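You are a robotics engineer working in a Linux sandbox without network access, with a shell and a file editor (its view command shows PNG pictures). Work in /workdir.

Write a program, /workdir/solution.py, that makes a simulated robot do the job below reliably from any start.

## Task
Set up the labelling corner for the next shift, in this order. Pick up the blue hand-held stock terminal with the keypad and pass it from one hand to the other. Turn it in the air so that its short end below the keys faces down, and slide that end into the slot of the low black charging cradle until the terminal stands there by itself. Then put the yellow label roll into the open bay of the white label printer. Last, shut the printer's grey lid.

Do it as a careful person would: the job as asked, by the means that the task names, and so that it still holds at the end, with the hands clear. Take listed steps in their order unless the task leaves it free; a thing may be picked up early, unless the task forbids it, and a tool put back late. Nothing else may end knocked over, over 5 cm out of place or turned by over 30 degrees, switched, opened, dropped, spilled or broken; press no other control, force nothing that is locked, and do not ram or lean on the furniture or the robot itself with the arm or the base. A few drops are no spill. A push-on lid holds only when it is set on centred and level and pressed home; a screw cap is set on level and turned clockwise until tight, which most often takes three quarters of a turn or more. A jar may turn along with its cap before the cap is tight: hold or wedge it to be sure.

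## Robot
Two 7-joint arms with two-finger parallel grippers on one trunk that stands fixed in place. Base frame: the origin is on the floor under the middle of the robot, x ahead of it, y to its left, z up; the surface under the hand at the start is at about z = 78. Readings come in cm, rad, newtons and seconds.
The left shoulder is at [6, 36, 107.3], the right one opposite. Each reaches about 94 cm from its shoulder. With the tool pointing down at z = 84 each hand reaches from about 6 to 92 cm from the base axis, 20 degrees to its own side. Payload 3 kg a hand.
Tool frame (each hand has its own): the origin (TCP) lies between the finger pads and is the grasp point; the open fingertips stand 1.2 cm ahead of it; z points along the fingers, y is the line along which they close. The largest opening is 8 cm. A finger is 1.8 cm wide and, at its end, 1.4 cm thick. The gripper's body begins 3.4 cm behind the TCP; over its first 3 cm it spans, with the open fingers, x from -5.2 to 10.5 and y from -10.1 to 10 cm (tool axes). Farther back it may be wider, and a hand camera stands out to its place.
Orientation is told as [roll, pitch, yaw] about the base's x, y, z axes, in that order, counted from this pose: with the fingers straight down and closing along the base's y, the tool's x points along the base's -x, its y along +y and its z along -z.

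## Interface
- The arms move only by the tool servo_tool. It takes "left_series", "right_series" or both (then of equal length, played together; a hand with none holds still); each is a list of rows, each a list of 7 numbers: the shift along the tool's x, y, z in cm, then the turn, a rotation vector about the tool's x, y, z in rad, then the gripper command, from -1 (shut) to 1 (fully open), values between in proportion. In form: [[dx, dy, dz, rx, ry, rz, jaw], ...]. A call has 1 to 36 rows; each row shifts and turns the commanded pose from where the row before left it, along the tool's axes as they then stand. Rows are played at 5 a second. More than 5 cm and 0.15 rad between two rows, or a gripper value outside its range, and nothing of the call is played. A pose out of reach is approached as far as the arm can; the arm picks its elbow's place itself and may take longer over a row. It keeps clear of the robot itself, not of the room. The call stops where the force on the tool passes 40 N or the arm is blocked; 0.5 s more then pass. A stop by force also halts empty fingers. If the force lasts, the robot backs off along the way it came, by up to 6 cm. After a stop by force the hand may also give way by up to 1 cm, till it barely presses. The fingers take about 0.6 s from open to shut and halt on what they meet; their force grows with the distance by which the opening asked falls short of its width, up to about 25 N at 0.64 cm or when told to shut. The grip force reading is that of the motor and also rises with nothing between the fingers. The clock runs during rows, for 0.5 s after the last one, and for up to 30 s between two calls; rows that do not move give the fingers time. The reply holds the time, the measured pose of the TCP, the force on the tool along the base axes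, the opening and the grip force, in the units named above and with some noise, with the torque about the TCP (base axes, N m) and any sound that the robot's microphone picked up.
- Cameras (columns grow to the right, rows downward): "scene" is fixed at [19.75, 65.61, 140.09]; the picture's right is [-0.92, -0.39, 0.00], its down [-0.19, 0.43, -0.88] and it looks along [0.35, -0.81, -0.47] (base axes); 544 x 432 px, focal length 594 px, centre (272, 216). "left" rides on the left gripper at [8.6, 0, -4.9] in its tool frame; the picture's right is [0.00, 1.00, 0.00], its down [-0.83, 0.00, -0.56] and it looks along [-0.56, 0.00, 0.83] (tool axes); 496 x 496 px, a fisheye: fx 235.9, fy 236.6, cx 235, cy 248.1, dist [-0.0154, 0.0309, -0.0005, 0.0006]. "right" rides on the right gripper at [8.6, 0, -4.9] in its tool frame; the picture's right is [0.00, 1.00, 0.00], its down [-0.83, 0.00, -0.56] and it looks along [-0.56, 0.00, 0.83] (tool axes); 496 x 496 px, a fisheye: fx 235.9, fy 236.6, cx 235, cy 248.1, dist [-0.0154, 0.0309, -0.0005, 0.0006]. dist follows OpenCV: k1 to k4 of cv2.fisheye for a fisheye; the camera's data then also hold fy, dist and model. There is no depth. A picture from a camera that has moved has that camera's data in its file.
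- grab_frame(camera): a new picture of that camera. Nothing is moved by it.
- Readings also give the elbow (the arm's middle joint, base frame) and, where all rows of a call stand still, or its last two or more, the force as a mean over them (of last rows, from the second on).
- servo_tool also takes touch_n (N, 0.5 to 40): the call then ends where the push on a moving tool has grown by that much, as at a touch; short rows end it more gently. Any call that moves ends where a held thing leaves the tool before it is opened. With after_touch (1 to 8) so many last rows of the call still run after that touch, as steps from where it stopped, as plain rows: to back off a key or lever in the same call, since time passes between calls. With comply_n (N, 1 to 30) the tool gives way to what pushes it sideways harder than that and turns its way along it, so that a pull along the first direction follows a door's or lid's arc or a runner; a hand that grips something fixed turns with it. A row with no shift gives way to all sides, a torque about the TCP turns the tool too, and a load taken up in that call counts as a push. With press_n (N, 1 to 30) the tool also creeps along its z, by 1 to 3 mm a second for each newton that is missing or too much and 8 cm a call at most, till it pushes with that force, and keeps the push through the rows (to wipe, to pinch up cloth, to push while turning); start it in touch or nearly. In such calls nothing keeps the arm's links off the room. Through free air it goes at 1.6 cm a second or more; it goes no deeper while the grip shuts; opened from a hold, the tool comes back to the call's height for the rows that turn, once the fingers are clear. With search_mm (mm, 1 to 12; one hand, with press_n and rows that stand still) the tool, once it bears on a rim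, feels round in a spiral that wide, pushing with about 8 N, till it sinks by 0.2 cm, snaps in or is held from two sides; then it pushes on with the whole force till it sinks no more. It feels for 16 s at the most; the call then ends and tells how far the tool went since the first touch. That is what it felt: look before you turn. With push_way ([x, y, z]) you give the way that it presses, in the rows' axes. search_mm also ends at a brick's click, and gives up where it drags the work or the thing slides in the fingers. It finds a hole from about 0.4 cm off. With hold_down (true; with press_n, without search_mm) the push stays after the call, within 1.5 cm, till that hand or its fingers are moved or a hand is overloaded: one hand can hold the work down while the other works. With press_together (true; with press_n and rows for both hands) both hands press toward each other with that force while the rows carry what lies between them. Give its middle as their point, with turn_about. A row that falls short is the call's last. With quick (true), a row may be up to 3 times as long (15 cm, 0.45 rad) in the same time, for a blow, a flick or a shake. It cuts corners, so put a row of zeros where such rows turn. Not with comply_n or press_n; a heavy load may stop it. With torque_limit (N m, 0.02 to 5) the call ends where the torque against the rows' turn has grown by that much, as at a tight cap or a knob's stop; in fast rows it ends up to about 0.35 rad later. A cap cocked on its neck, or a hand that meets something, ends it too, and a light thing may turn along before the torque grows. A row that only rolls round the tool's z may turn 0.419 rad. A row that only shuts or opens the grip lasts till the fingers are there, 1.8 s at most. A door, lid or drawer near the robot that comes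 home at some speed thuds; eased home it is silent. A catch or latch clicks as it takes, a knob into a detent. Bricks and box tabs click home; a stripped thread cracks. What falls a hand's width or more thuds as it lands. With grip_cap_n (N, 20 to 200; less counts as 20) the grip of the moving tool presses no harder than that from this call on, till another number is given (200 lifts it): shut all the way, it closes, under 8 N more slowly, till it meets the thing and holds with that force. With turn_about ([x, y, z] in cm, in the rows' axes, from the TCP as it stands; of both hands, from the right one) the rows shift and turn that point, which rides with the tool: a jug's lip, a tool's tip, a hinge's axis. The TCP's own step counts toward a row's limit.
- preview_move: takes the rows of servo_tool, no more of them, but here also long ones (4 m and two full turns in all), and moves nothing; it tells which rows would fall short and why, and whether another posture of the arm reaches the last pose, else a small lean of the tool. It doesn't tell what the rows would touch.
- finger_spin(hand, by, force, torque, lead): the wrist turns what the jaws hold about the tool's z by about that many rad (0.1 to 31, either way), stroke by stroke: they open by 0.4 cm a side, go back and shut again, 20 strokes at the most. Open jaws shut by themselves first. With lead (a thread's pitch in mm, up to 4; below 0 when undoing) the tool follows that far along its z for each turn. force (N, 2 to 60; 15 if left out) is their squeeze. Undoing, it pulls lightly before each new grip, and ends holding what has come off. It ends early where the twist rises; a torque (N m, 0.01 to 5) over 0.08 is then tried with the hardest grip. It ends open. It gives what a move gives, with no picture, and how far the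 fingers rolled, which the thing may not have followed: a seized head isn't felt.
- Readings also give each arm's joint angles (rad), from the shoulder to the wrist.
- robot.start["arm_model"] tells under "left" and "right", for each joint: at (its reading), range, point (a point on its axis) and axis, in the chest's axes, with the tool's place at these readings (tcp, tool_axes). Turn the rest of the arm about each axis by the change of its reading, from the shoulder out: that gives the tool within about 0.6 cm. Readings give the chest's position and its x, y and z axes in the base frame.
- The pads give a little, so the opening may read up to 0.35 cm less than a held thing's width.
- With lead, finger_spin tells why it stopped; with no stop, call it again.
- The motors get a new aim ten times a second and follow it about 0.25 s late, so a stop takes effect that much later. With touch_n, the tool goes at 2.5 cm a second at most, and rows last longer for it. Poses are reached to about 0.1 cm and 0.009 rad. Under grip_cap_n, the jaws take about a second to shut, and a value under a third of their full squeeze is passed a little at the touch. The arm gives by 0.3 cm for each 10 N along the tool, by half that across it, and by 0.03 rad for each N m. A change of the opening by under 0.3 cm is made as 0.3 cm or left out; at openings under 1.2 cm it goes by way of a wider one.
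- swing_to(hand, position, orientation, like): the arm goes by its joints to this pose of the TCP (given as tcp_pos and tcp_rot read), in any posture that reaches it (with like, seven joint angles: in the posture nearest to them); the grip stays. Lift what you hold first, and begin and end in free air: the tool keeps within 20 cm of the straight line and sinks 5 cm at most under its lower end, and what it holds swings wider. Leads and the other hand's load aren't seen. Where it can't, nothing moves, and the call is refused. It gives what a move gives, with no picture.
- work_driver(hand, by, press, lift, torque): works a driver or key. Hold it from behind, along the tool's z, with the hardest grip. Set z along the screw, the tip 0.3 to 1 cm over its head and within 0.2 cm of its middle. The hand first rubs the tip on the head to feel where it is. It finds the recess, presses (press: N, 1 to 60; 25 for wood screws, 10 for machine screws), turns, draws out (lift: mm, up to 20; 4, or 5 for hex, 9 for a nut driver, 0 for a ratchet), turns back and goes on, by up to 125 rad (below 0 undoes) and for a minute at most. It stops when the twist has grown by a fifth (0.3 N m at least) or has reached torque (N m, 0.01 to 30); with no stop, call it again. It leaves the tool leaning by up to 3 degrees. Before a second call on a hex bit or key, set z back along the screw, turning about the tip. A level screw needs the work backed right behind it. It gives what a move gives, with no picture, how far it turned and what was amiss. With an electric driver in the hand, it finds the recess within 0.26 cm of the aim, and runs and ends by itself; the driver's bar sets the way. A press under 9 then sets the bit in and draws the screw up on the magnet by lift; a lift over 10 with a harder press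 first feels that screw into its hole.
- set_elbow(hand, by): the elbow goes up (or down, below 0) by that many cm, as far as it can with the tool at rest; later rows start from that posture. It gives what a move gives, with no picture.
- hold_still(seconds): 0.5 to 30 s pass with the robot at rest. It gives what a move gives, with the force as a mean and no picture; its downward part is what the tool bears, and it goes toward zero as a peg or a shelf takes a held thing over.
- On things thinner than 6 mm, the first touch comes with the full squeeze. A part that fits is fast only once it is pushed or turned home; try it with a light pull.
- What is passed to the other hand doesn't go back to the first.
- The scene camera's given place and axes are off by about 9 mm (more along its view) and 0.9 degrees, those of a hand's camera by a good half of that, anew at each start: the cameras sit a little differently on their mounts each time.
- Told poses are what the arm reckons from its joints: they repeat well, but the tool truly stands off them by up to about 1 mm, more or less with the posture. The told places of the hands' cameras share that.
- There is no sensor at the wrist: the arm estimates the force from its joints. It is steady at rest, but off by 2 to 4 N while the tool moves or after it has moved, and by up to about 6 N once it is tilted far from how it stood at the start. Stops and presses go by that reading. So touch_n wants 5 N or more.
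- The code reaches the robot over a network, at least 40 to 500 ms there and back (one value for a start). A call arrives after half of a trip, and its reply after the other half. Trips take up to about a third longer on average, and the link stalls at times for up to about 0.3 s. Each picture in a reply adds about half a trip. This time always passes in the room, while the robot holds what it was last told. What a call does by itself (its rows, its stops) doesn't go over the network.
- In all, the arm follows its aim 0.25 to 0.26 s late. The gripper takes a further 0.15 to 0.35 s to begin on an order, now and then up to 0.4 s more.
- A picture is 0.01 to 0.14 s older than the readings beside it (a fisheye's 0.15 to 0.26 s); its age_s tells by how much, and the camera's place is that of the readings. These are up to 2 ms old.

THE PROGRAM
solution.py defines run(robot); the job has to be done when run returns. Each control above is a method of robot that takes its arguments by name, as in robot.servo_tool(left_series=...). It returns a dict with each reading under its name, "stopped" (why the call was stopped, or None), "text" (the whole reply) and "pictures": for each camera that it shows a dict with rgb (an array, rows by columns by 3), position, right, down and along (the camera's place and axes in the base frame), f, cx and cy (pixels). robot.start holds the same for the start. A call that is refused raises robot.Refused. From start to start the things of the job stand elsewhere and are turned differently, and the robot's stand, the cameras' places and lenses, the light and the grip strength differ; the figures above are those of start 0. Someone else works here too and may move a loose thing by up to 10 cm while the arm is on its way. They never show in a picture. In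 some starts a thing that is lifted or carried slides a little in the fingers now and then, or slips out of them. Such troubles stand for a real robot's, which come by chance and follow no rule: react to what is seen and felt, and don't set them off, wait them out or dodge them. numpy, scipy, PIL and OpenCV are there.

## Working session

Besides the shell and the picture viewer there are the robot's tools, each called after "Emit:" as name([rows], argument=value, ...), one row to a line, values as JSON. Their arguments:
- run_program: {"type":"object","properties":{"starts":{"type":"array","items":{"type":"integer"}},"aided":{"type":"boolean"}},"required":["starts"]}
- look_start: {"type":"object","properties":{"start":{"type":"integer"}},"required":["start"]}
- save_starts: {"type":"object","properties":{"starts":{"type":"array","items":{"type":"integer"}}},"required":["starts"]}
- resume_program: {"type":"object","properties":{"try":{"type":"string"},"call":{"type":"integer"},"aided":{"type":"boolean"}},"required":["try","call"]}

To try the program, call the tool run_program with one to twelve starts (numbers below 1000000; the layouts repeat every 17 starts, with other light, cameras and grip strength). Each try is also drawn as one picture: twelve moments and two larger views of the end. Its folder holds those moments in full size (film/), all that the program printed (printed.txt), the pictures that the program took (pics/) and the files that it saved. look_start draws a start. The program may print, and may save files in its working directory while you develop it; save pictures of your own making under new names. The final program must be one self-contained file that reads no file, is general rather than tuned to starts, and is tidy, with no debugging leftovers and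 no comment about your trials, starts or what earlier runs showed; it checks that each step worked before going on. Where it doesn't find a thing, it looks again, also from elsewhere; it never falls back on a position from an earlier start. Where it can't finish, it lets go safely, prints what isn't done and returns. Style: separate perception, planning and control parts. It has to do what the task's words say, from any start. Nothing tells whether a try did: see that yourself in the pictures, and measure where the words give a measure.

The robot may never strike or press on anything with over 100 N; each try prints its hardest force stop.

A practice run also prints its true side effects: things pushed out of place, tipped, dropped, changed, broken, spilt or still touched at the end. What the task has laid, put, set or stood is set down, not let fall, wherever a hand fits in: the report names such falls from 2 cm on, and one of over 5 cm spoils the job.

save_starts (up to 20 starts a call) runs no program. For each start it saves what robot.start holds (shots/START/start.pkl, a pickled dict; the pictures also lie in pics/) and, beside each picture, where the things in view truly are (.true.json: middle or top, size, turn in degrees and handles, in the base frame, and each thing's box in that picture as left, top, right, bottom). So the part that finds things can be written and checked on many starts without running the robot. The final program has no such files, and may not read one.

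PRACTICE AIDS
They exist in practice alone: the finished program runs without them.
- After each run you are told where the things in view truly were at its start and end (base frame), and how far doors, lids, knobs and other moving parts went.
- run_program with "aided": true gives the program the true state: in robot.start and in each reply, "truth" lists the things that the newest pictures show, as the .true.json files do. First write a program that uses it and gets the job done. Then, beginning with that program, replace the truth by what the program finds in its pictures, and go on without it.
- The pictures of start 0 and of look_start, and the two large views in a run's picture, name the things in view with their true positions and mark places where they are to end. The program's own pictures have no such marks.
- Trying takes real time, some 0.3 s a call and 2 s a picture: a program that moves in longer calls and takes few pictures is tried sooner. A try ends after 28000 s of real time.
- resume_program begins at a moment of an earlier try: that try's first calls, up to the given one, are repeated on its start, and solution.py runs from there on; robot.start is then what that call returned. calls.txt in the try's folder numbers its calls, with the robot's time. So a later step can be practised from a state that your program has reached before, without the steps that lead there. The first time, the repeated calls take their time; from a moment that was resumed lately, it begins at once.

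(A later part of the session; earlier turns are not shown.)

```bash
cd /workdir && grep -v "seed" runs/006_start0/trace.txt | cut -c1-210 | awk '!/TRUE/ || (NR%4==0)' | head -190
```

```text
#1 t1 play right 3 <42.00 -28.00 112.00|0.0 0.0 20.0>  err [ 0.03  0.04 -0.01] w 7.99 F [1.9 1.4 0.4]  
#2 t2    TRUE stock terminal [44.8, 3.0, 79.2] -90.00 90
#2 t2 play left 4 <57.97 23.84 117.45|0.0 0.1 0.0>  err [ 0.   -0.02  0.  ] w 7.99 F [ 0.2 -0.4 -0.6]  
#3 t4    TRUE label roll [49.5, -20.5, 81.1] -28.00 0
#3 t4 play left 4 <52.00 24.00 108.00|0.0 -8.0 -15.0>  err [-0.01 -0.01 -0.02] w 7.99 F [0.  1.  0.5]  
#5 t5    TRUE stock terminal [44.8, 3.0, 79.2] -90.00 90
#6 t7 play left 8 <62.00 22.00 104.00|0.0 5.0 -70.0>  err [ 0.02 -0.05  0.04] w 7.99 F [0.4 1.2 0.5]  
#8 t8    TRUE label roll [49.5, -20.5, 81.1] -28.00 0
#9 t11 play left 11 <58.00 9.00 104.00|-20.0 10.0 -0.0>  err [-0.01  0.01  0.04] w 7.99 F [-0.5  1.8  1.3]  
#10 t12    TRUE stock terminal [44.8, 3.0, 79.2] -90.00 90
#12 t16    TRUE stock terminal [44.8, 3.0, 79.2] -90.00 90
#12 t16 play left 9 <44.00 36.00 112.00|0.0 0.0 -20.0>  err [ 0.16 -0.06  0.02] w 7.99 F [-0.1  1.3  0.9]  
#13 t17    TRUE label roll [49.5, -20.5, 81.1] -28.00 0
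#13 t17 play right 4 <42.03 -27.96 111.99|0.1 0.2 20.1>  err [-0.04 -0.02  0.  ] w 7.99 F [0.1 0.7 0.8]  
#14 t19 play right 4 <44.00 -20.00 108.00|0.0 22.0 0.0>  err [-0.04  0.05  0.04] w 7.99 F [-2.2  2.2 -0.1]  
#16 t20    TRUE label roll [49.5, -20.5, 81.1] -28.00 0
#17 t21 play right 4 <57.00 -24.00 106.00|0.0 -3.0 -0.0>  err [ 0.04 -0.04  0.01] w 7.99 F [ 0.   2.1 -0.7]  
#18 t22    TRUE stock terminal [44.8, 3.0, 79.2] -90.00 90
#20 t25    TRUE stock terminal [44.8, 3.0, 79.2] -90.00 90
#20 t25 play right 9 <52.00 -14.00 104.00|0.0 15.0 60.0>  err [-0.08 -0.04 -0.07] w 7.99 F [ 1.   0.2 -0.2]  
#21 t26    TRUE label roll [49.5, -20.5, 81.1] -28.00 0
#23 t29    TRUE label roll [49.5, -20.5, 81.1] -28.00 0
#23 t29 play right 12 <57.00 -2.00 104.00|0.0 5.0 -25.0>  err [-0.05  0.05  0.09] w 7.99 F [ 0.4 -0.8 -0.8]  
#25 t30    TRUE stock terminal [44.8, 3.0, 79.2] -90.00 90
#25 t30 calibrated (printer 0.97 <69.78 -1.07 77.84|0.0 -0.1 -0.1>) (cradle 0.77 <74.92 14.92 77.91|0.0 -0.0 0.1>) (terminal 0.96 <44.68 2.94 79.08|-0.0 0.0 0.1>) (label roll 0.93 <49.48 -20.57 81.06|-0.0 0.0 -
#25 t30 clutter [..]
#26 t40    TRUE stock terminal [44.8, 3.0, 79.2] -90.00 90
#26 t40 play right 4 <56.94 -1.97 104.07|0.1 4.9 -24.7>  err [0. 0. 0.] w 7.99 F [ 0.9  0.6 -0.3]  
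#27 t40    TRUE label roll [49.5, -20.5, 81.1] -28.00 0
#27 t40 preview right <43.48 2.94 79.58|-0.0 8.0 0.1> ok
#28 t42 play right 6 <43.48 2.94 89.58|-0.0 8.0 0.1>  err [ 0.05 -0.01 -0.01] w 7.99 F [-1.4  1.4 -0.2]  
#30 t43    TRUE label roll [49.5, -20.5, 81.1] -28.00 0
#30 t43 follow terminal 1.00 <44.83 2.97 79.08|-0.0 0.0 -0.1>
#30 t43 follow label roll 0.98 <49.54 -20.62 81.06|-0.0 0.0 -0.0>
#31 t44    TRUE label roll [49.5, -20.5, 81.1] -28.00 0
#31 t44 play right 2 <43.63 2.97 83.08|-0.0 8.0 -0.1>  err [-0.05  0.05 -0.03] w 7.99 F [-0.3  2.6 -2. ]  
#33 t45    TRUE stock terminal [44.8, 3.0, 79.2] -90.00 90
#33 t45 follow terminal 0.97 <44.81 2.97 79.10|-0.0 -0.0 0.0>
#34 t46    TRUE label roll [49.5, -20.5, 81.1] -28.00 0
#34 t46 play right 1 <43.61 2.97 82.80|-0.0 8.0 0.0>  err [ 0.04 -0.02  0.03] w 7.99 F [-0.8  1.2  0.6]  
#35 t48 play right 5 <43.61 2.97 79.60|-0.0 8.0 0.0> {'touch_n': 8.0} err [-0.07  0.01 -0.  ] w 7.99 F [0.1 1.8 0. ]  
#36 t50 play right 4 <43.54 2.98 79.60|-0.1 7.7 -0.2>  err [ 0.01 -0.05  0.02] w 7.00 F [-1.8  1.4  0.6]  
#37 t51    TRUE stock terminal [44.8, 3.0, 79.2] -90.00 90
#38 t51 in hand terminal 0.89 [ 0.03  0.03  0.07 -0.    0.   -0.  ]
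#39 t52 play right 3 <43.55 2.93 85.61|0.0 7.7 0.1>  err [-0.03  0.04 -0.1 ] w 7.00 F [-0.6 -0.3 -5.2]  
#40 t55    TRUE stock terminal [44.8, 3.0, 85.1] -90.00 90
#40 t55 play left 4 <44.16 35.94 112.02|0.1 0.0 -19.8>  err [-0.08  0.09 -0.04] w 5.40 F [-0.3  0.9 -0.1]  
#41 t55    TRUE label roll [49.5, -20.5, 81.1] -28.00 0
#41 t55 preview right <42.03 -1.30 93.87|-0.1 -17.1 90.2> ok
#42 t55 preview left <42.00 4.67 96.18|-65.0 0.0 -0.0> left hand would fall short: row 3 (row 3: the arm would meet the other arm; short by 5.5 cm and 0.0 rad; no clear posture reaches the last pose from here; 
#43 t55 preview right <42.03 -5.30 93.87|-0.1 -17.1 90.2> ok
#44 t55    TRUE stock terminal [44.8, 3.0, 85.1] -90.00 90
#44 t55 preview left <42.00 0.67 96.18|-65.0 0.0 -0.0> left hand would fall short: row 2, 3 (row 2: the arm would meet the other arm; short by 3.1 cm and 0.122 rad; no clear posture reaches the last pose from h
#45 t55    TRUE label roll [49.5, -20.5, 81.1] -28.00 0
#45 t55 preview right <38.03 -1.30 93.87|-0.1 -17.1 90.2> ok
#46 t55 preview left <38.00 4.67 96.18|-65.0 0.0 -0.0> left hand would fall short: row 3 (row 3: the arm would meet the other arm; short by 4.4 cm and 0.0 rad; no clear posture reaches the last pose from here; 
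#47 t55 preview right <38.03 -5.30 93.87|-0.1 -17.1 90.2> ok
#48 t55    TRUE stock terminal [44.8, 3.0, 85.1] -90.00 90
#48 t55 preview left <38.00 0.67 96.18|-65.0 0.0 -0.0> left hand would fall short: row 2, 3 (row 2: the arm would meet the other arm; short by 2.0 cm and 0.07 rad; no clear posture reaches the last pose from he
#49 t55    TRUE label roll [49.5, -20.5, 81.1] -28.00 0
#49 t55 preview right <46.03 -5.30 93.87|-0.1 -17.1 90.2> ok
#50 t55 preview left <46.00 0.67 96.18|-65.0 0.0 -0.0> left hand would fall short: row 2, 3 (row 2: the arm would meet the other arm; short by 4.6 cm and 0.157 rad; no clear posture reaches the last pose from h
#51 t55 preview right <42.03 -9.30 93.87|-0.1 -17.1 90.2> ok
#52 t55    TRUE stock terminal [44.8, 3.0, 85.1] -90.00 90
#52 t55 preview left <42.00 -3.33 96.18|-65.0 0.0 -0.0> left hand would fall short: row 2, 3 (row 2: the arm would meet the other arm; short by 7.6 cm and 0.244 rad; no clear posture reaches the last pose from 
#53 t55    TRUE label roll [49.5, -20.5, 81.1] -28.00 0
#53 t55 preview right <34.03 -1.30 93.87|-0.1 -17.1 90.2> ok
#54 t55 preview left <34.00 4.67 96.18|-65.0 0.0 -0.0> left hand would fall short: row 3 (row 3: the arm would meet the other arm; short by 4.6 cm and 0.0 rad; no clear posture reaches the last pose from here; 
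#55 t55 preview right <46.03 -1.30 93.87|-0.1 -17.1 90.2> ok
#56 t55    TRUE stock terminal [44.8, 3.0, 85.1] -90.00 90
#56 t55 preview left <46.00 4.67 96.18|-65.0 0.0 -0.0> left hand would fall short: row 3 (row 3: the arm would meet the other arm; short by 6.7 cm and 0.0 rad; no clear posture reaches the last pose from here)
#57 t55    TRUE label roll [49.5, -20.5, 81.1] -28.00 0
#57 t55 preview right <38.03 -9.30 93.87|-0.1 -17.1 90.2> ok
#58 t55 preview left <38.00 -3.33 96.18|-65.0 0.0 -0.0> left hand would fall short: row 2, 3 (row 2: the arm would meet the other arm; short by 6.5 cm and 0.209 rad; no clear posture reaches the last pose from 
#59 t55 preview right <46.03 -9.30 93.87|-0.1 -17.1 90.2> ok
#60 t55    TRUE stock terminal [44.8, 3.0, 85.1] -90.00 90
#60 t55 preview left <46.00 -3.33 96.18|-65.0 0.0 -0.0> left hand would fall short: row 2, 3 (row 2: the arm would meet the other arm; short by 9.2 cm and 0.297 rad; no clear posture reaches the last pose from 
#61 t55    TRUE label roll [49.5, -20.5, 81.1] -28.00 0
#61 t55 preview right <34.03 2.70 93.87|-0.1 -17.1 90.2> ok
#62 t55 preview left <34.00 8.67 96.18|-65.0 0.0 -0.0> ok
#63 t60 play right 17 <34.03 2.70 93.87|-0.1 -17.1 90.2>  err [-0.03 -0.03  0.01] w 7.00 F [ 0.2 -0.3 -4.8]  
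#64 t62    TRUE stock terminal [34.0, 4.0, 94.1] 0.00 65
#65 t62 in hand terminal 0.80 [-0.01  0.01  0.02  0.    0.   -0.  ]
#66 t64 play left 10 <34.02 16.78 100.02|-65.0 -0.1 -0.3>  err [-0.11 -0.01  0.04] w 5.40 F [-1.2  5.2  0.9]  
#67 t65    TRUE stock terminal [34.0, 4.0, 94.1] 0.00 65
#68 t65 in hand terminal 0.88 [-0.   -0.   -0.01 -0.    0.   -0.  ]
#69 t67 play left 2 <33.96 13.15 98.30|-65.2 -0.0 0.1>  err [-0.02  0.01 -0.08] w 5.40 F [-1.1  4.7  0.1]  
#70 t68    TRUE stock terminal [34.0, 4.0, 94.1] 0.00 65
#71 t68 in hand terminal 0.90 [ 0.    0.    0.01 -0.   -0.   -0.  ]
#72 t68 play left 1 <33.93 12.80 98.15|-65.2 -0.0 0.2>  err [-0.06 -0.02  0.09] w 5.40 F [-0.6  5.1  0.6]  
#73 t71    TRUE stock terminal [34.0, 4.0, 94.1] 0.00 65
#73 t71 play left 6 <33.94 8.62 96.22|-65.2 -0.0 0.2> {'touch_n': 8.0} err [ 0.07 -0.02  0.  ] w 5.39 F [-0.5  5.9  0.7]  
#74 t73    TRUE label roll [49.5, -20.5, 81.1] -28.00 0
#74 t73 play left 4 <34.01 8.60 96.22|-65.2 0.2 0.1>  err [-0.01  0.01 -0.03] w 2.39 F [-0.5  5.7  0.7]  
#75 t75 play right 4 <34.00 2.67 93.91|-0.2 -17.2 90.5>  err [ 0.03  0.03 -0.01] w 7.99 F [-1.7  0.3 -1.8]  
#76 t76 play right 4 <34.03 0.32 101.54|-0.1 -17.3 90.4>  err [-0.01  0.03  0.05] w 7.99 F [-0.4 -0.3 -1. ]  
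#77 t79    TRUE stock terminal [34.0, 4.0, 94.0] 0.00 65
#77 t79 play right 10 <42.00 -28.00 112.00|-0.0 0.0 20.0>  err [-0.1  -0.03  0.04] w 7.99 F [-0.9  1.8 -1.9]  
#78 t80    TRUE label roll [49.5, -20.5, 81.1] -28.00 0
#79 t80 in hand terminal 0.97 [ 0.23 -0.2   0.01  0.   -0.   -0.01]
#80 t80    TRUE stock terminal [34.0, 4.0, 94.0] 0.00 65
#80 t80 preview left <74.92 15.09 92.36|-0.0 -0.3 -89.8> ok
#81 t85    TRUE label roll [49.5, -20.5, 81.1] -28.00 0
#81 t85 play left 20 <52.92 15.05 98.85|-0.0 -0.3 -89.8>  err [-0.04  0.09  0.13] w 2.39 F [-0.5  0.9 -2.7]  
#83 t86    TRUE stock terminal [52.9, 15.1, 93.9] -89.00 1
#83 t86 in hand terminal 0.95 [-0.2   0.08 -0.01  0.   -0.    0.02]
#83 t86 cradle 0.88 <75.01 14.92 77.91|0.0 -0.0 0.2>
#84 t88    TRUE stock terminal [69.5, 14.9, 92.0] -90.00 1
#84 t88 play left 8 <69.49 14.89 97.05|-0.1 0.8 -89.8>  err [-0.   -0.04 -0.  ] w 2.39 F [-0.9  1.5 -2.5]  
#85 t90    TRUE label roll [49.5, -20.5, 81.1] -28.00 0
#86 t90 in hand terminal 0.99 [ 0.15 -0.09 -0.01  0.   -0.   -0.02]
#86 t90 cradle 0.68 <75.07 14.87 77.91|-0.0 -0.0 -0.3>
#87 t91 play left 6 <73.96 15.05 96.90|-0.1 -0.3 -90.3>  err [-0.07  0.01  0.05] w 2.39 F [-0.9  1.1 -1.8]  
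#88 t92    TRUE stock terminal [73.9, 15.1, 91.9] -90.00 0
#89 t92 in hand terminal 0.97 [-0.08  0.09  0.    0.    0.    0.  ]
#89 t92 cradle 0.84 <75.05 14.80 77.91|-0.0 -0.0 -0.7>
#90 t96 play left 14 <75.03 14.88 91.69|-0.1 -0.2 -90.7> {'touch_n': 8.0} err [ 0.11 -0.12  0.9 ] w 2.39 F [-0.9  0.5 -1.1] stopped in row 14 (left hand): the force on the tool changed by as much as  
#92 t97    TRUE label roll [49.5, -20.5, 81.1] -28.00 0
#92 t97 in hand terminal 0.93 [-0.18  0.22  0.01  0.    0.   -0.03]
#93 t99 play left 4 <75.11 14.84 92.59|-0.3 -0.4 -91.1>  err [0. 0. 0.] w 5.19 F [-1.   0.4  0.4]  
#94 t101 play left 8 <75.14 14.88 98.59|-0.3 -0.4 -91.1>  err [-0.04 -0.02 -0.05] w 5.19 F [ 0.3  0.9 -1. ]  
#95 t102    TRUE stock terminal [75.0, 14.8, 87.6] -91.00 0
#95 t102 play left 2 <75.10 14.86 102.54|-0.3 -0.4 -91.1>  err [ 0.02  0.03 -0.01] w 5.19 F [0.5 0.5 0.5]  
#96 t105    TRUE label roll [49.5, -20.5, 81.1] -28.00 0
#96 t105 play left 13 <59.05 14.99 106.00|-0.0 -17.2 -0.0>  err [-0.04 -0.09  0.09] w 5.19 F [0.5 0.  0.2]  
#98 t106    TRUE stock terminal [75.0, 14.8, 87.6] -91.00 0
#98 t106 docked? 1.00 [ 0.    0.02 -0.02 -0.    0.   -0.  ]
#99 t109    TRUE label roll [49.5, -20.5, 81.1] -28.00 0
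#99 t109 play left 8 <44.00 36.00 112.00|0.0 -0.0 -20.0>  err [-0.02 -0.05 -0.03] w 5.19 F [0.7 0.8 0.4]  
#100 t110 play right 4 <41.90 -28.03 112.04|-0.2 0.0 19.9>  err [ 0.03  0.03 -0.04] w 7.99 F [-0.3  1.   0. ]  
#101 t110 preview right <49.54 -20.62 83.56|0.0 0.0 15.0> ok
#102 t112    TRUE stock terminal [75.0, 14.8, 87.6] -91.00 0
#102 t112 play right 7 <49.54 -20.62 93.56|0.0 0.0 15.0>  err [-0.03  0.03  0.05] w 7.99 F [-0.7  1.5 -0.9]  
#103 t113    TRUE label roll [49.5, -20.5, 81.1] -28.00 0
#104 t113 follow label roll 0.70 <49.49 -20.55 81.06|-0.0 0.0 -0.0>
#104 t113 follow printer 0.89 <69.86 -0.99 77.84|0.0 -0.1 -0.5>
#105 t115 play right 2 <49.48 -20.56 87.10|0.0 -0.0 15.0>  err [ 0.06 -0.05 -0.11] w 7.99 F [-0.5  1.  -1.4]  
#106 t116    TRUE stock terminal [75.0, 14.8, 87.6] -91.00 0
#107 t116 follow label roll 0.81 <49.46 -20.56 81.10|-0.0 -0.0 -0.0>
#108 t117 play right 1 <49.46 -20.56 86.80|0.0 -0.0 15.0>  err [0.04 0.06 0.  ] w 7.99 F [-1.   0.6 -0.4]  
#109 t119    TRUE stock terminal [75.0, 14.8, 87.6] -91.00 0
#109 t119 play right 5 <49.46 -20.56 83.60|0.0 -0.0 15.0> {'touch_n': 8.0} err [-0.02 -0.05  0.05] w 7.99 F [ 0.4  1.5 -0.1]  
#110 t120    TRUE label roll [49.5, -20.6, 81.1] -28.00 0
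#110 t120 play right 4 <49.44 -20.61 83.65|0.3 0.1 14.8>  err [ 0.   -0.01 -0.01] w 6.03 F [ 0.3  1.2 -0.9]  
#112 t122    TRUE stock terminal [75.0, 14.8, 87.6] -91.00 0
#112 t122 in hand label roll 0.80 [ 0.07  0.03 -0.05 -0.   -0.    0.  ]
#113 t123    TRUE label roll [49.5, -20.6, 87.1] -28.00 0
#113 t123 play right 3 <49.44 -20.62 89.64|0.2 0.1 14.8>  err [ 0.02  0.02 -0.02] w 6.03 F [-1.3  1.6 -2.2]  
#114 t123 preview right <69.28 -0.99 84.89|0.0 -0.1 -0.5> ok
#115 t124 play right 3 <49.46 -20.60 94.26|0.3 0.2 14.8>  err [-0.11  0.03  0.08] w 6.03 F [ 0.9  2.2 -2.2]  
#116 t127    TRUE stock terminal [75.0, 14.8, 87.6] -91.00 0
#116 t127 play right 10 <51.28 -0.84 94.26|0.0 -0.1 -0.5>  err [ 0.02 -0.07 -0.05] w 6.03 F [-0.2  0.1 -1.8]  
#117 t128    TRUE label roll [51.3, -0.8, 91.7] -44.00 0
#118 t128 in hand label roll 0.87 [-0.03 -0.01  0.02 -0.    0.   -0.  ]
#118 t128 follow printer 0.13 <69.74 -1.60 77.83|0.0 -0.1 -1.9>
#119 t131 play right 9 <69.31 -0.99 94.27|0.0 -0.1 -0.5>  err [0.   0.01 0.02] w 6.03 F [-0.6  0.7 -0.7]  
#120 t132    TRUE stock terminal [75.0, 14.8, 87.6] -91.00 0
#121 t132 in hand label roll 0.87 [-0.01 -0.    0.01 -0.    0.   -0.  ]
#121 t132 follow printer 0.84 <69.77 -1.08 77.86|0.0 -0.1 -0.1>
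#122 t133 play right 1 <69.23 -1.08 94.28|0.0 -0.1 -0.1>  err [-0.02 -0.01 -0.  ] w 6.03 F [-0.3  1.6 -1.6]  
#123 t136 play right 8 <69.23 -1.08 87.88|0.0 -0.1 -0.1> {'touch_n': 8.0} err [-0.    0.03 -0.  ] w 6.03 F [0.2 1.5 0. ]  
#124 t139    TRUE stock terminal [75.0, 14.8, 87.6] -91.00 0
#124 t139 play right 14 <69.23 -1.08 84.58|0.0 -0.1 -0.1> {'touch_n': 6.0} err [0.06 0.03 1.32] w 6.03 F [0.  1.6 0.5] stopped in row 11 (right hand): the force on the tool changed by as much as 
#125 t145    TRUE label roll [69.3, -1.0, 83.3] -43.00 0
#125 t145 play right 4 <69.29 -1.05 85.90|0.3 -0.1 0.0>  err [0. 0. 0.] w 6.03 F [0.1 1.6 0.6]  
#126 t148 play right 11 <69.29 -1.05 94.28|0.3 -0.1 0.0>  err [-0.05 -0.01 -0.02] w 6.43 F [ 0.1  1.2 -2. ]  
#127 t149 play right 1 <69.75 -1.09 96.86|0.0 -0.1 -0.1>  err [ 0.08 -0.05  0.  ] w 6.43 F [-0.5  0.1  0.4]  
#128 t150    TRUE stock terminal [75.0, 14.8, 87.6] -91.00 0
#129 t150 in bay? 0.70 <-0.33 0.10 4.51|-0.0 -0.0 -0.0>
#130 t152 play right 4 <69.80 -1.14 96.85|0.2 0.2 0.0>  err [0. 0. 0.] w 0.00 F [-0.9  0.1  0. ]  
#131 t152    TRUE stock terminal [75.0, 14.8, 87.6] -91.00 0
#131 t152 preview right <65.44 -1.08 91.75|0.0 -3.7 -0.1> ok
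#132 t154    TRUE label roll [69.4, -0.9, 82.5] -44.00 0
#132 t154 play right 7 <79.29 -1.11 102.47|0.0 -25.1 -0.1>  err [-0.02  0.03  0.1 ] w 0.00 F [1.4 0.2 0.1]  
#133 t156 play right 6 <79.29 -1.11 97.97|0.0 -25.1 -0.1> {'touch_n': 8.0} err [-0.01  0.06 -0.12] w 0.00 F [ 1.1 -0.3  0.4]  
#134 t163 play right 24 <65.44 -1.08 91.75|0.0 -3.7 -0.1> {'touch_n': 20.0} err [ 0.06  0.06 -0.1 ] w 0.00 F [1.6 2.4 0. ]  
#135 t164    TRUE stock terminal [75.0, 14.8, 87.6] -91.00 0
#135 t164 play right 2 <65.00 -1.08 91.27|0.0 -0.1 -0.1>  err [ 0.05 -0.    0.02] w 0.00 F [1.3 0.9 0.7]  
#136 t167    TRUE label roll [69.4, -0.9, 82.5] -44.00 0
#136 t167 play right 14 <64.71 -1.07 87.90|0.0 -0.1 -0.1> {'touch_n': 8.0} err [0.18 0.01 1.54] w 0.00 F [0.1 1.2 2. ] stopped in row 12 (right hand): the force on the tool changed by as much as 
#137 t169 play right 6 <64.89 -1.06 89.44|0.2 0.1 0.1> {'press_n': 14.0} err [-0.02 -0.03 -0.46] w 0.00 F [-3.9  0.8 13.3]  click
#138 t171 play right 8 <64.87 -1.09 94.98|0.2 -0.1 0.1>  err [ 0.01 -0.05 -0.62] w 0.00 F [-1.   1.4 -2.1]  
#139 t172    TRUE stock terminal [75.0, 14.8, 87.6] -91.00 0
#139 t172 play right 1 <64.87 -1.09 94.98|0.2 -0.1 0.1>  err [-0.06  0.08  0.02] w 0.00 F [-0.3  0.6 -1.5]  
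#140 t173    TRUE label roll [69.4, -0.9, 82.5] -44.00 0
#140 t173 play right 3 <57.74 -1.07 101.84|0.0 -5.8 -0.1>  err [-0.05  0.02 -0.05] w 0.00 F [ 0.9  2.2 -0.8]  
#141 t175 play right 4 <57.69 -1.05 101.79|-0.1 -5.9 0.0>  err [ 0.04 -0.05 -0.06] w 7.98 F [ 0.   0.1 -1.8]  
#143 t176    TRUE label roll [69.4, -0.9, 82.5] -44.00 0
#143 t176 lid 1.50 [0.44 0.46 0.2  0.19 0.06 0.43 0.15 0.43 0.27 0.21 0.42 0.45 0.58 0.37 0.16 0.07 0.06 0.08] 0.68
#143 t176 PRINT Done: the terminal stands in its cradle, the roll is in the printer and the lid is shut.
```

View /workdir/runs/006_start0/film.png

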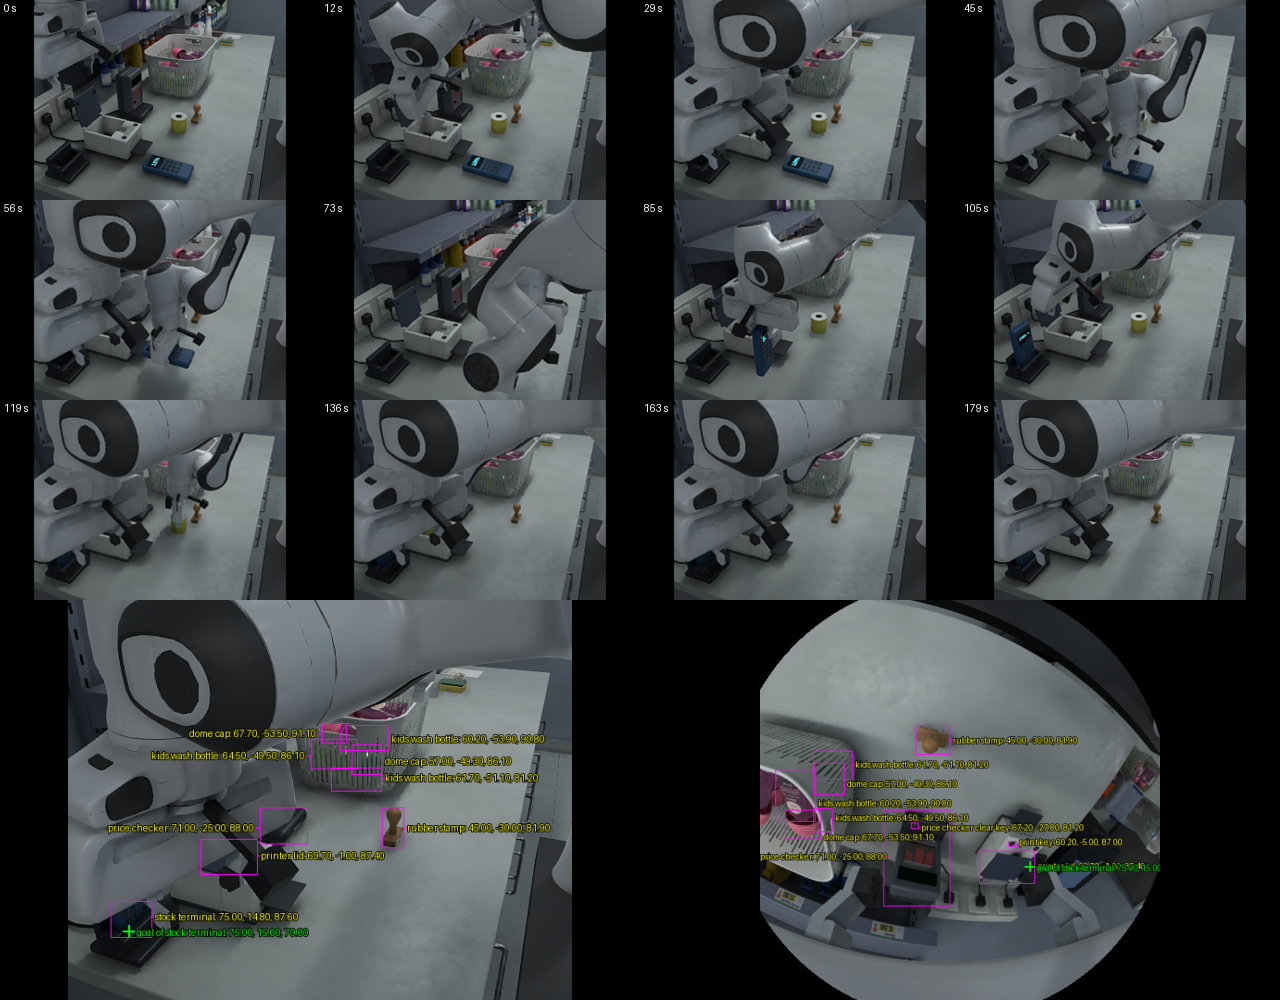

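```bash
cd /workdir && ls && wc -l src/* dev/* && cat build.sh && cat src/a_head.py src/b_shapes.py
```

```text
build.sh
dev
pics
runs
shots
solution.py
src
start0
summ.py
  113 src/a_head.py
  169 src/b_shapes.py
  264 src/c_fit.py
  132 src/d_find.py
  126 src/e_world.py
  206 src/f_plan.py
  112 src/g_hand.py
  352 src/h_job.py
   38 dev/base.py
   49 dev/data.py
   16 dev/e1.py
   55 dev/e2.py
   39 dev/e3.py
  104 dev/e4.py
   13 dev/mont.py
   40 dev/shim.py
   20 dev/show.py
   12 dev/tr.py
   91 dev/vis.py
 1951 total
#!/bin/bash
# build.sh dev [extra] | final
cd /workdir
if [ "$1" = final ]; then cat src/[a-z]_*.py | grep -v '^ *trace(' > solution.py
else cat src/[a-z]_*.py $2 dev/shim.py > solution.py; fi
python -c "import solution" && wc -l solution.py
"""Sets up the labelling corner: docks the stock terminal, loads the label roll, shuts the lid.

The file has four parts: geometry, perception (what is where), planning (where the hands
should go) and control (moving, feeling and checking). Lengths are in cm, angles in rad.
"""
from collections import namedtuple
from contextlib import suppress
from itertools import product

import cv2
import numpy as np
from scipy import ndimage
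from scipy.linalg import block_diag
from scipy.spatial.transform import Rotation

HANDS = ("left", "right")
COUNTER_Z = 78.0

# Terminal frame: x towards the screen end, y across, z out of the keypad, origin in the middle.
TERMINAL_HALF = np.array([7.75, 3.5, 1.2])
# Roll frame: z along the core, origin in the middle.
ROLL_RADIUS = 3.1
ROLL_HALF = 3.1
# Cradle frame: origin on the counter under the slot, x towards the tall back wall.
SLOT_FLOOR = 1.8
SLOT_MOUTH = 5.3
CRADLE_TOP = 7.7
# Printer frame: origin on the counter under the bay, x towards the hinge.
BAY_FLOOR = 1.4
BAY_RIM = 9.0
HINGE = np.array([5.55, 0.0, 9.4])
LID_LENGTH = 11.6
LID_OPEN = np.radians(100)
# Tool frame.
FINGERTIP = 1.25
FULL_OPENING = 8.0


# ======================================================================================
# Geometry
# ======================================================================================

X, Y, Z = np.eye(3)
TOOL_DOWN = np.diag([-1.0, 1.0, -1.0])


def unit(v):
    return v / np.maximum(np.linalg.norm(v, axis=-1, keepdims=True), 1e-9)


def dot(a, b):
    return (a * b).sum(-1)


def turn(rotvec):
    return Rotation.from_rotvec(rotvec).as_matrix()


def rotvec_of(matrix):
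    return Rotation.from_matrix(matrix).as_rotvec()


def heading(direction):
    return float(np.arctan2(direction[1], direction[0]))


def wrapped(angle, lowest=-np.pi):
    return (angle - lowest) % (2 * np.pi) + lowest


def tool_axes(yaw=0.0, pitch=0.0, roll=0.0):
    """The tool's axes for an orientation as the robot tells it."""
    return Rotation.from_euler("xyz", [roll, pitch, yaw]).as_matrix() @ TOOL_DOWN


class Pose:
    """A place p and axes R (as columns). `a @ b` chains poses, `a @ points` maps points."""

    def __init__(self, p=(0.0, 0.0, 0.0), R=None):
        self.p = np.array(p, float)
        self.R = np.eye(3) if R is None else np.array(R, float)

    def __matmul__(self, other):
        if isinstance(other, Pose):
            return Pose(self.p + self.R @ other.p, self.R @ other.R)
        return np.asarray(other, float) @ self.R.T + self.p

    def inverse(self):
        return Pose(-self.R.T @ self.p, self.R.T)

    def shifted(self, step):
        return Pose(self.p + step, self.R)

    def at_height(self, z):
        return Pose([self.p[0], self.p[1], z], self.R)

    def nudged(self, twist):
        """Moved by a shift and a rotation vector, both in the pose's own axes."""
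        return self @ Pose(twist[:3], turn(twist[3:]))

    def twist_to(self, other):
        relative = self.inverse() @ other
        return np.r_[relative.p, rotvec_of(relative.R)]

    def near(self, other, shift, angle):
        twist = self.twist_to(other)
        return np.linalg.norm(twist[:3]) <= shift and np.linalg.norm(twist[3:]) <= angle

    @property
    def yaw(self):
        return heading(self.R[:, 0])


# ======================================================================================
# Perception: the shapes of the things
# ======================================================================================

GREY, BLUE, YELLOW = range(3)
CORNER, MARK, BARREL = range(3)
Solid = namedtuple("Solid", "pose half")


class Shape:
    """Sample points on a thing's edges, and boxes that stand for its bulk.

    Each sample lies between two faces with the normals a and b. `outline` is the sign with
    which `channel` changes when leaving the thing (0: either); `crease` is the sign with which
    the brightness changes from face a to face b (0: no edge is expected there). For a mark on a
    flat face, a is the face's normal and b points out of the mark.
    """

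    FIELDS = ("point", "tangent", "a", "b", "radius", "kind", "channel", "outline", "crease")

    def __init__(self, name):
        self.name, self.solids = name, []
        self._samples = []

    def finished(self):
        for name, column in zip(self.FIELDS, zip(*self._samples)):
            setattr(self, name, np.array(column))
        return self

    def line(self, start, end, a, b, kind=MARK, radius=0.0, channel=GREY, outline=1, crease=0, gap=0.6):
        start, end = np.array(start, float), np.array(end, float)
        count = max(1, round(np.linalg.norm(end - start) / gap))
        for part in (np.arange(count) + 0.5) / count:
            self._samples.append((start + part * (end - start), unit(end - start), a, b,
                                  radius, kind, channel, outline, crease))

    def ring(self, centre, size, a, count, kind=MARK, channel=GREY, outline=1, crease=0):
        """A circle in a plane across z."""
        for angle in np.linspace(0, 2 * np.pi, count, endpoint=False):
            out = np.array([np.cos(angle), np.sin(angle), 0.0])
            self._samples.append((centre + size * out, np.cross(Z, out), a, out,
                                  0.0, kind, channel, outline, crease))

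    def patch(self, x0, x1, y0, y1, z, channel=GREY, outline=1):
        """A rectangular mark on a face that looks along z."""
        for start, end, out in (((x0, y0), (x0, y1), -X), ((x1, y0), (x1, y1), X),
                                ((x0, y0), (x1, y0), -Y), ((x0, y1), (x1, y1), Y)):
            self.line((*start, z), (*end, z), Z, out, channel=channel, outline=outline)

    def bulk(self, low, high):
        low, high = np.array(low, float), np.array(high, float)
        self.solids.append(Solid(Pose((low + high) / 2), (high - low) / 2))

    def box(self, low, high, radius=0.0, channel=GREY, outline=1, crease=0, bottom=True):
        """A box with rounded edges; `crease` holds for the edges round its top."""
        self.bulk(low, high)
        centre, inner = self.solids[-1].pose.p, self.solids[-1].half - radius
        for first, second, along in ((Z, X, Y), (Z, Y, X), (X, Y, Z)):
            for a in (first, -first):
                if a[2] < 0 and not bottom:
                    continue
                for b in (second, -second):
                    middle = centre + inner * (a + b)
                    self.line(middle - inner * along, middle + inner * along, a, b, CORNER, radius,
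                              channel, outline, crease if a[2] > 0 else 0)


def terminal_shape():
    shape = Shape("terminal")
    shape.box(-TERMINAL_HALF, TERMINAL_HALF, 0.75, BLUE, -1)
    shape.patch(2.15, 6.7, -2.78, 2.78, 1.22, BLUE, 1)
    for x in (0.85, -0.65, -2.15, -3.65):
        for y in (-1.8, 0.0, 1.8):
            shape.ring(np.array([x, y, 1.25]), 0.56, Z, 4, channel=BLUE)
    return shape.finished()


def roll_shape():
    shape = Shape("label roll")
    shape.bulk([-2.2, -2.2, -ROLL_HALF], [2.2, 2.2, ROLL_HALF])
    for end in (Z, -Z):
        shape.line(-0.9 * ROLL_HALF * end, 0.9 * ROLL_HALF * end, X, X, BARREL, ROLL_RADIUS, YELLOW, -1)
        shape.ring(ROLL_HALF * end, ROLL_RADIUS, end, 28, CORNER, YELLOW, -1, 1)
        shape.ring(ROLL_HALF * end, 1.2, end, 14)
    return shape.finished()


def cradle_shape():
    shape = Shape("cradle")
    look = dict(radius=0.3, crease=-1, bottom=False)
    shape.box([-5.0, -5.2, 0.0], [5.0, 5.2, SLOT_FLOOR], **look)
    shape.box([1.45, -4.9, 1.5], [3.15, 4.9, CRADLE_TOP], **look)
    shape.box([-2.7, -4.9, 1.5], [-1.45, 4.9, 4.7], **look)
    shape.box([-1.45, 3.8, 1.5], [1.45, 4.9, SLOT_MOUTH], **look)
    shape.box([-1.45, -4.9, 1.5], [1.45, -3.8, SLOT_MOUTH], **look)
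    return shape.finished()


def printer_shape():
    shape = Shape("printer")
    shape.bulk([-11.25, -6.0, 0.0], [-4.85, 6.0, BAY_RIM])
    shape.bulk([4.85, -6.0, 0.0], [5.75, 6.0, BAY_RIM])
    shape.box([-16.25, -4.0, 3.3], [-11.25, 4.0, 3.5])
    shape.patch(-4.85, 4.85, -4.9, 4.9, BAY_FLOOR)
    for side in (-1, 1):
        shape.bulk([-4.85, min(4.9 * side, 6 * side), 0.0], [4.85, max(4.9 * side, 6 * side), BAY_RIM])
        shape.ring(np.array([-9.5, 4.0 * side, BAY_RIM + 0.03]), 0.85, Z, 12)
        shape.line([-4.5, 4.9 * side, BAY_RIM], [4.5, 4.9 * side, BAY_RIM], Z, -side * Y, outline=-1)
        shape.line([-10.5, 5.9 * side, BAY_RIM], [4.5, 5.9 * side, BAY_RIM], Z, side * Y, outline=-1)
        shape.line([-5.0, 2.0 * side, BAY_RIM], [-5.0, 4.5 * side, BAY_RIM], Z, X, outline=-1)
        shape.line([-10.5, 6.0 * side, BAY_FLOOR], [5.0, 6.0 * side, BAY_FLOOR], side * Y, Z)
    return shape.finished()


def lid_shape():
    """Lid frame: origin on the hinge, axes as the printer's when the lid is shut."""
    shape = Shape("lid")
    shape.box([-LID_LENGTH, -5.9, -0.25], [-0.8, 5.9, 0.25], 0.2, outline=0)
    return shape.finished()


def gripper_shape(opening):
    """What a hand's camera sees of its own fingers and palm."""
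    shape = Shape("gripper")
    shape.line([2.2, -6.0, -3.64], [2.2, 6.0, -3.64], -Z, -X, outline=0)
    shape.bulk([-3.2, -10.2, -13.0], [2.2, 10.2, -3.7])
    for side in (-1, 1):
        def at(x, out, z):
            return x, side * (opening / 2 + out), z
        out = side * Y
        shape.line(at(0.88, 0.92, -0.5), at(0.88, 0.92, 0.7), X, out, gap=0.15)
        shape.line(at(0.7, 0.8, -0.7), at(-0.7, 0.8, -0.7), -Z, out, gap=0.15)
        shape.line(at(0.88, 0.2, 0.87), at(0.88, 0.75, 0.87), X, Z, outline=0, gap=0.15)
        shape.line(at(0.88, 0.95, 0.87), at(0.88, 1.25, 0.87), X, Z, outline=0, gap=0.15)
        shape.line(at(0.88, 1.39, -0.5), at(0.88, 1.39, 0.7), X, out, outline=0, gap=0.2)
        shape.line(at(0.9, 1.6, -0.9), at(1.0, 2.55, -2.15), X, out, outline=0, gap=0.2)
        shape.line(at(1.03, 2.58, -2.45), at(1.03, 2.58, -3.1), X, out, outline=0, gap=0.2)
        for low, high in ((at(-0.9, 0.0, -0.9), at(0.9, 1.4, 0.9)), (at(-1.0, 0.6, -3.7), at(1.0, 2.6, -0.9))):
            shape.bulk(np.minimum(low, high), np.maximum(low, high))
    return shape.finished()


TERMINAL, ROLL, CRADLE, PRINTER, LID = terminal_shape(), roll_shape(), cradle_shape(), printer_shape(), lid_shape()
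# The docked terminal in the cradle's frame: with its keys to the front, or else to the back.
SEATS = [Pose((SLOT_FLOOR + TERMINAL_HALF[0]) * Z, np.column_stack([Z, side * Y, -side * X])) for side in (1, -1)]


def lid_pose(printer, angle):
    return printer @ Pose(HINGE, turn(angle * Y))


def placed(shape, pose):
    return [Solid(pose @ solid.pose, solid.half) for solid in shape.solids]


def ray_hits(solids, origin, rays, near, far, margin):
    """Which rays meet one of the boxes, grown by `margin`, between the distances near and far."""
    hit = np.zeros(len(rays), bool)
    for solid in solids:
        start = (origin - solid.pose.p) @ solid.pose.R
        way = rays @ solid.pose.R
        way = np.where(np.abs(way) < 1e-9, 1e-9, way)
        half = np.maximum(solid.half + margin, 0.02)
        first, second = (-half - start) / way, (half - start) / way
        enter = np.maximum(np.minimum(first, second).max(1), near)
        hit |= enter < np.minimum(np.maximum(first, second).min(1), far)
    return hit
```

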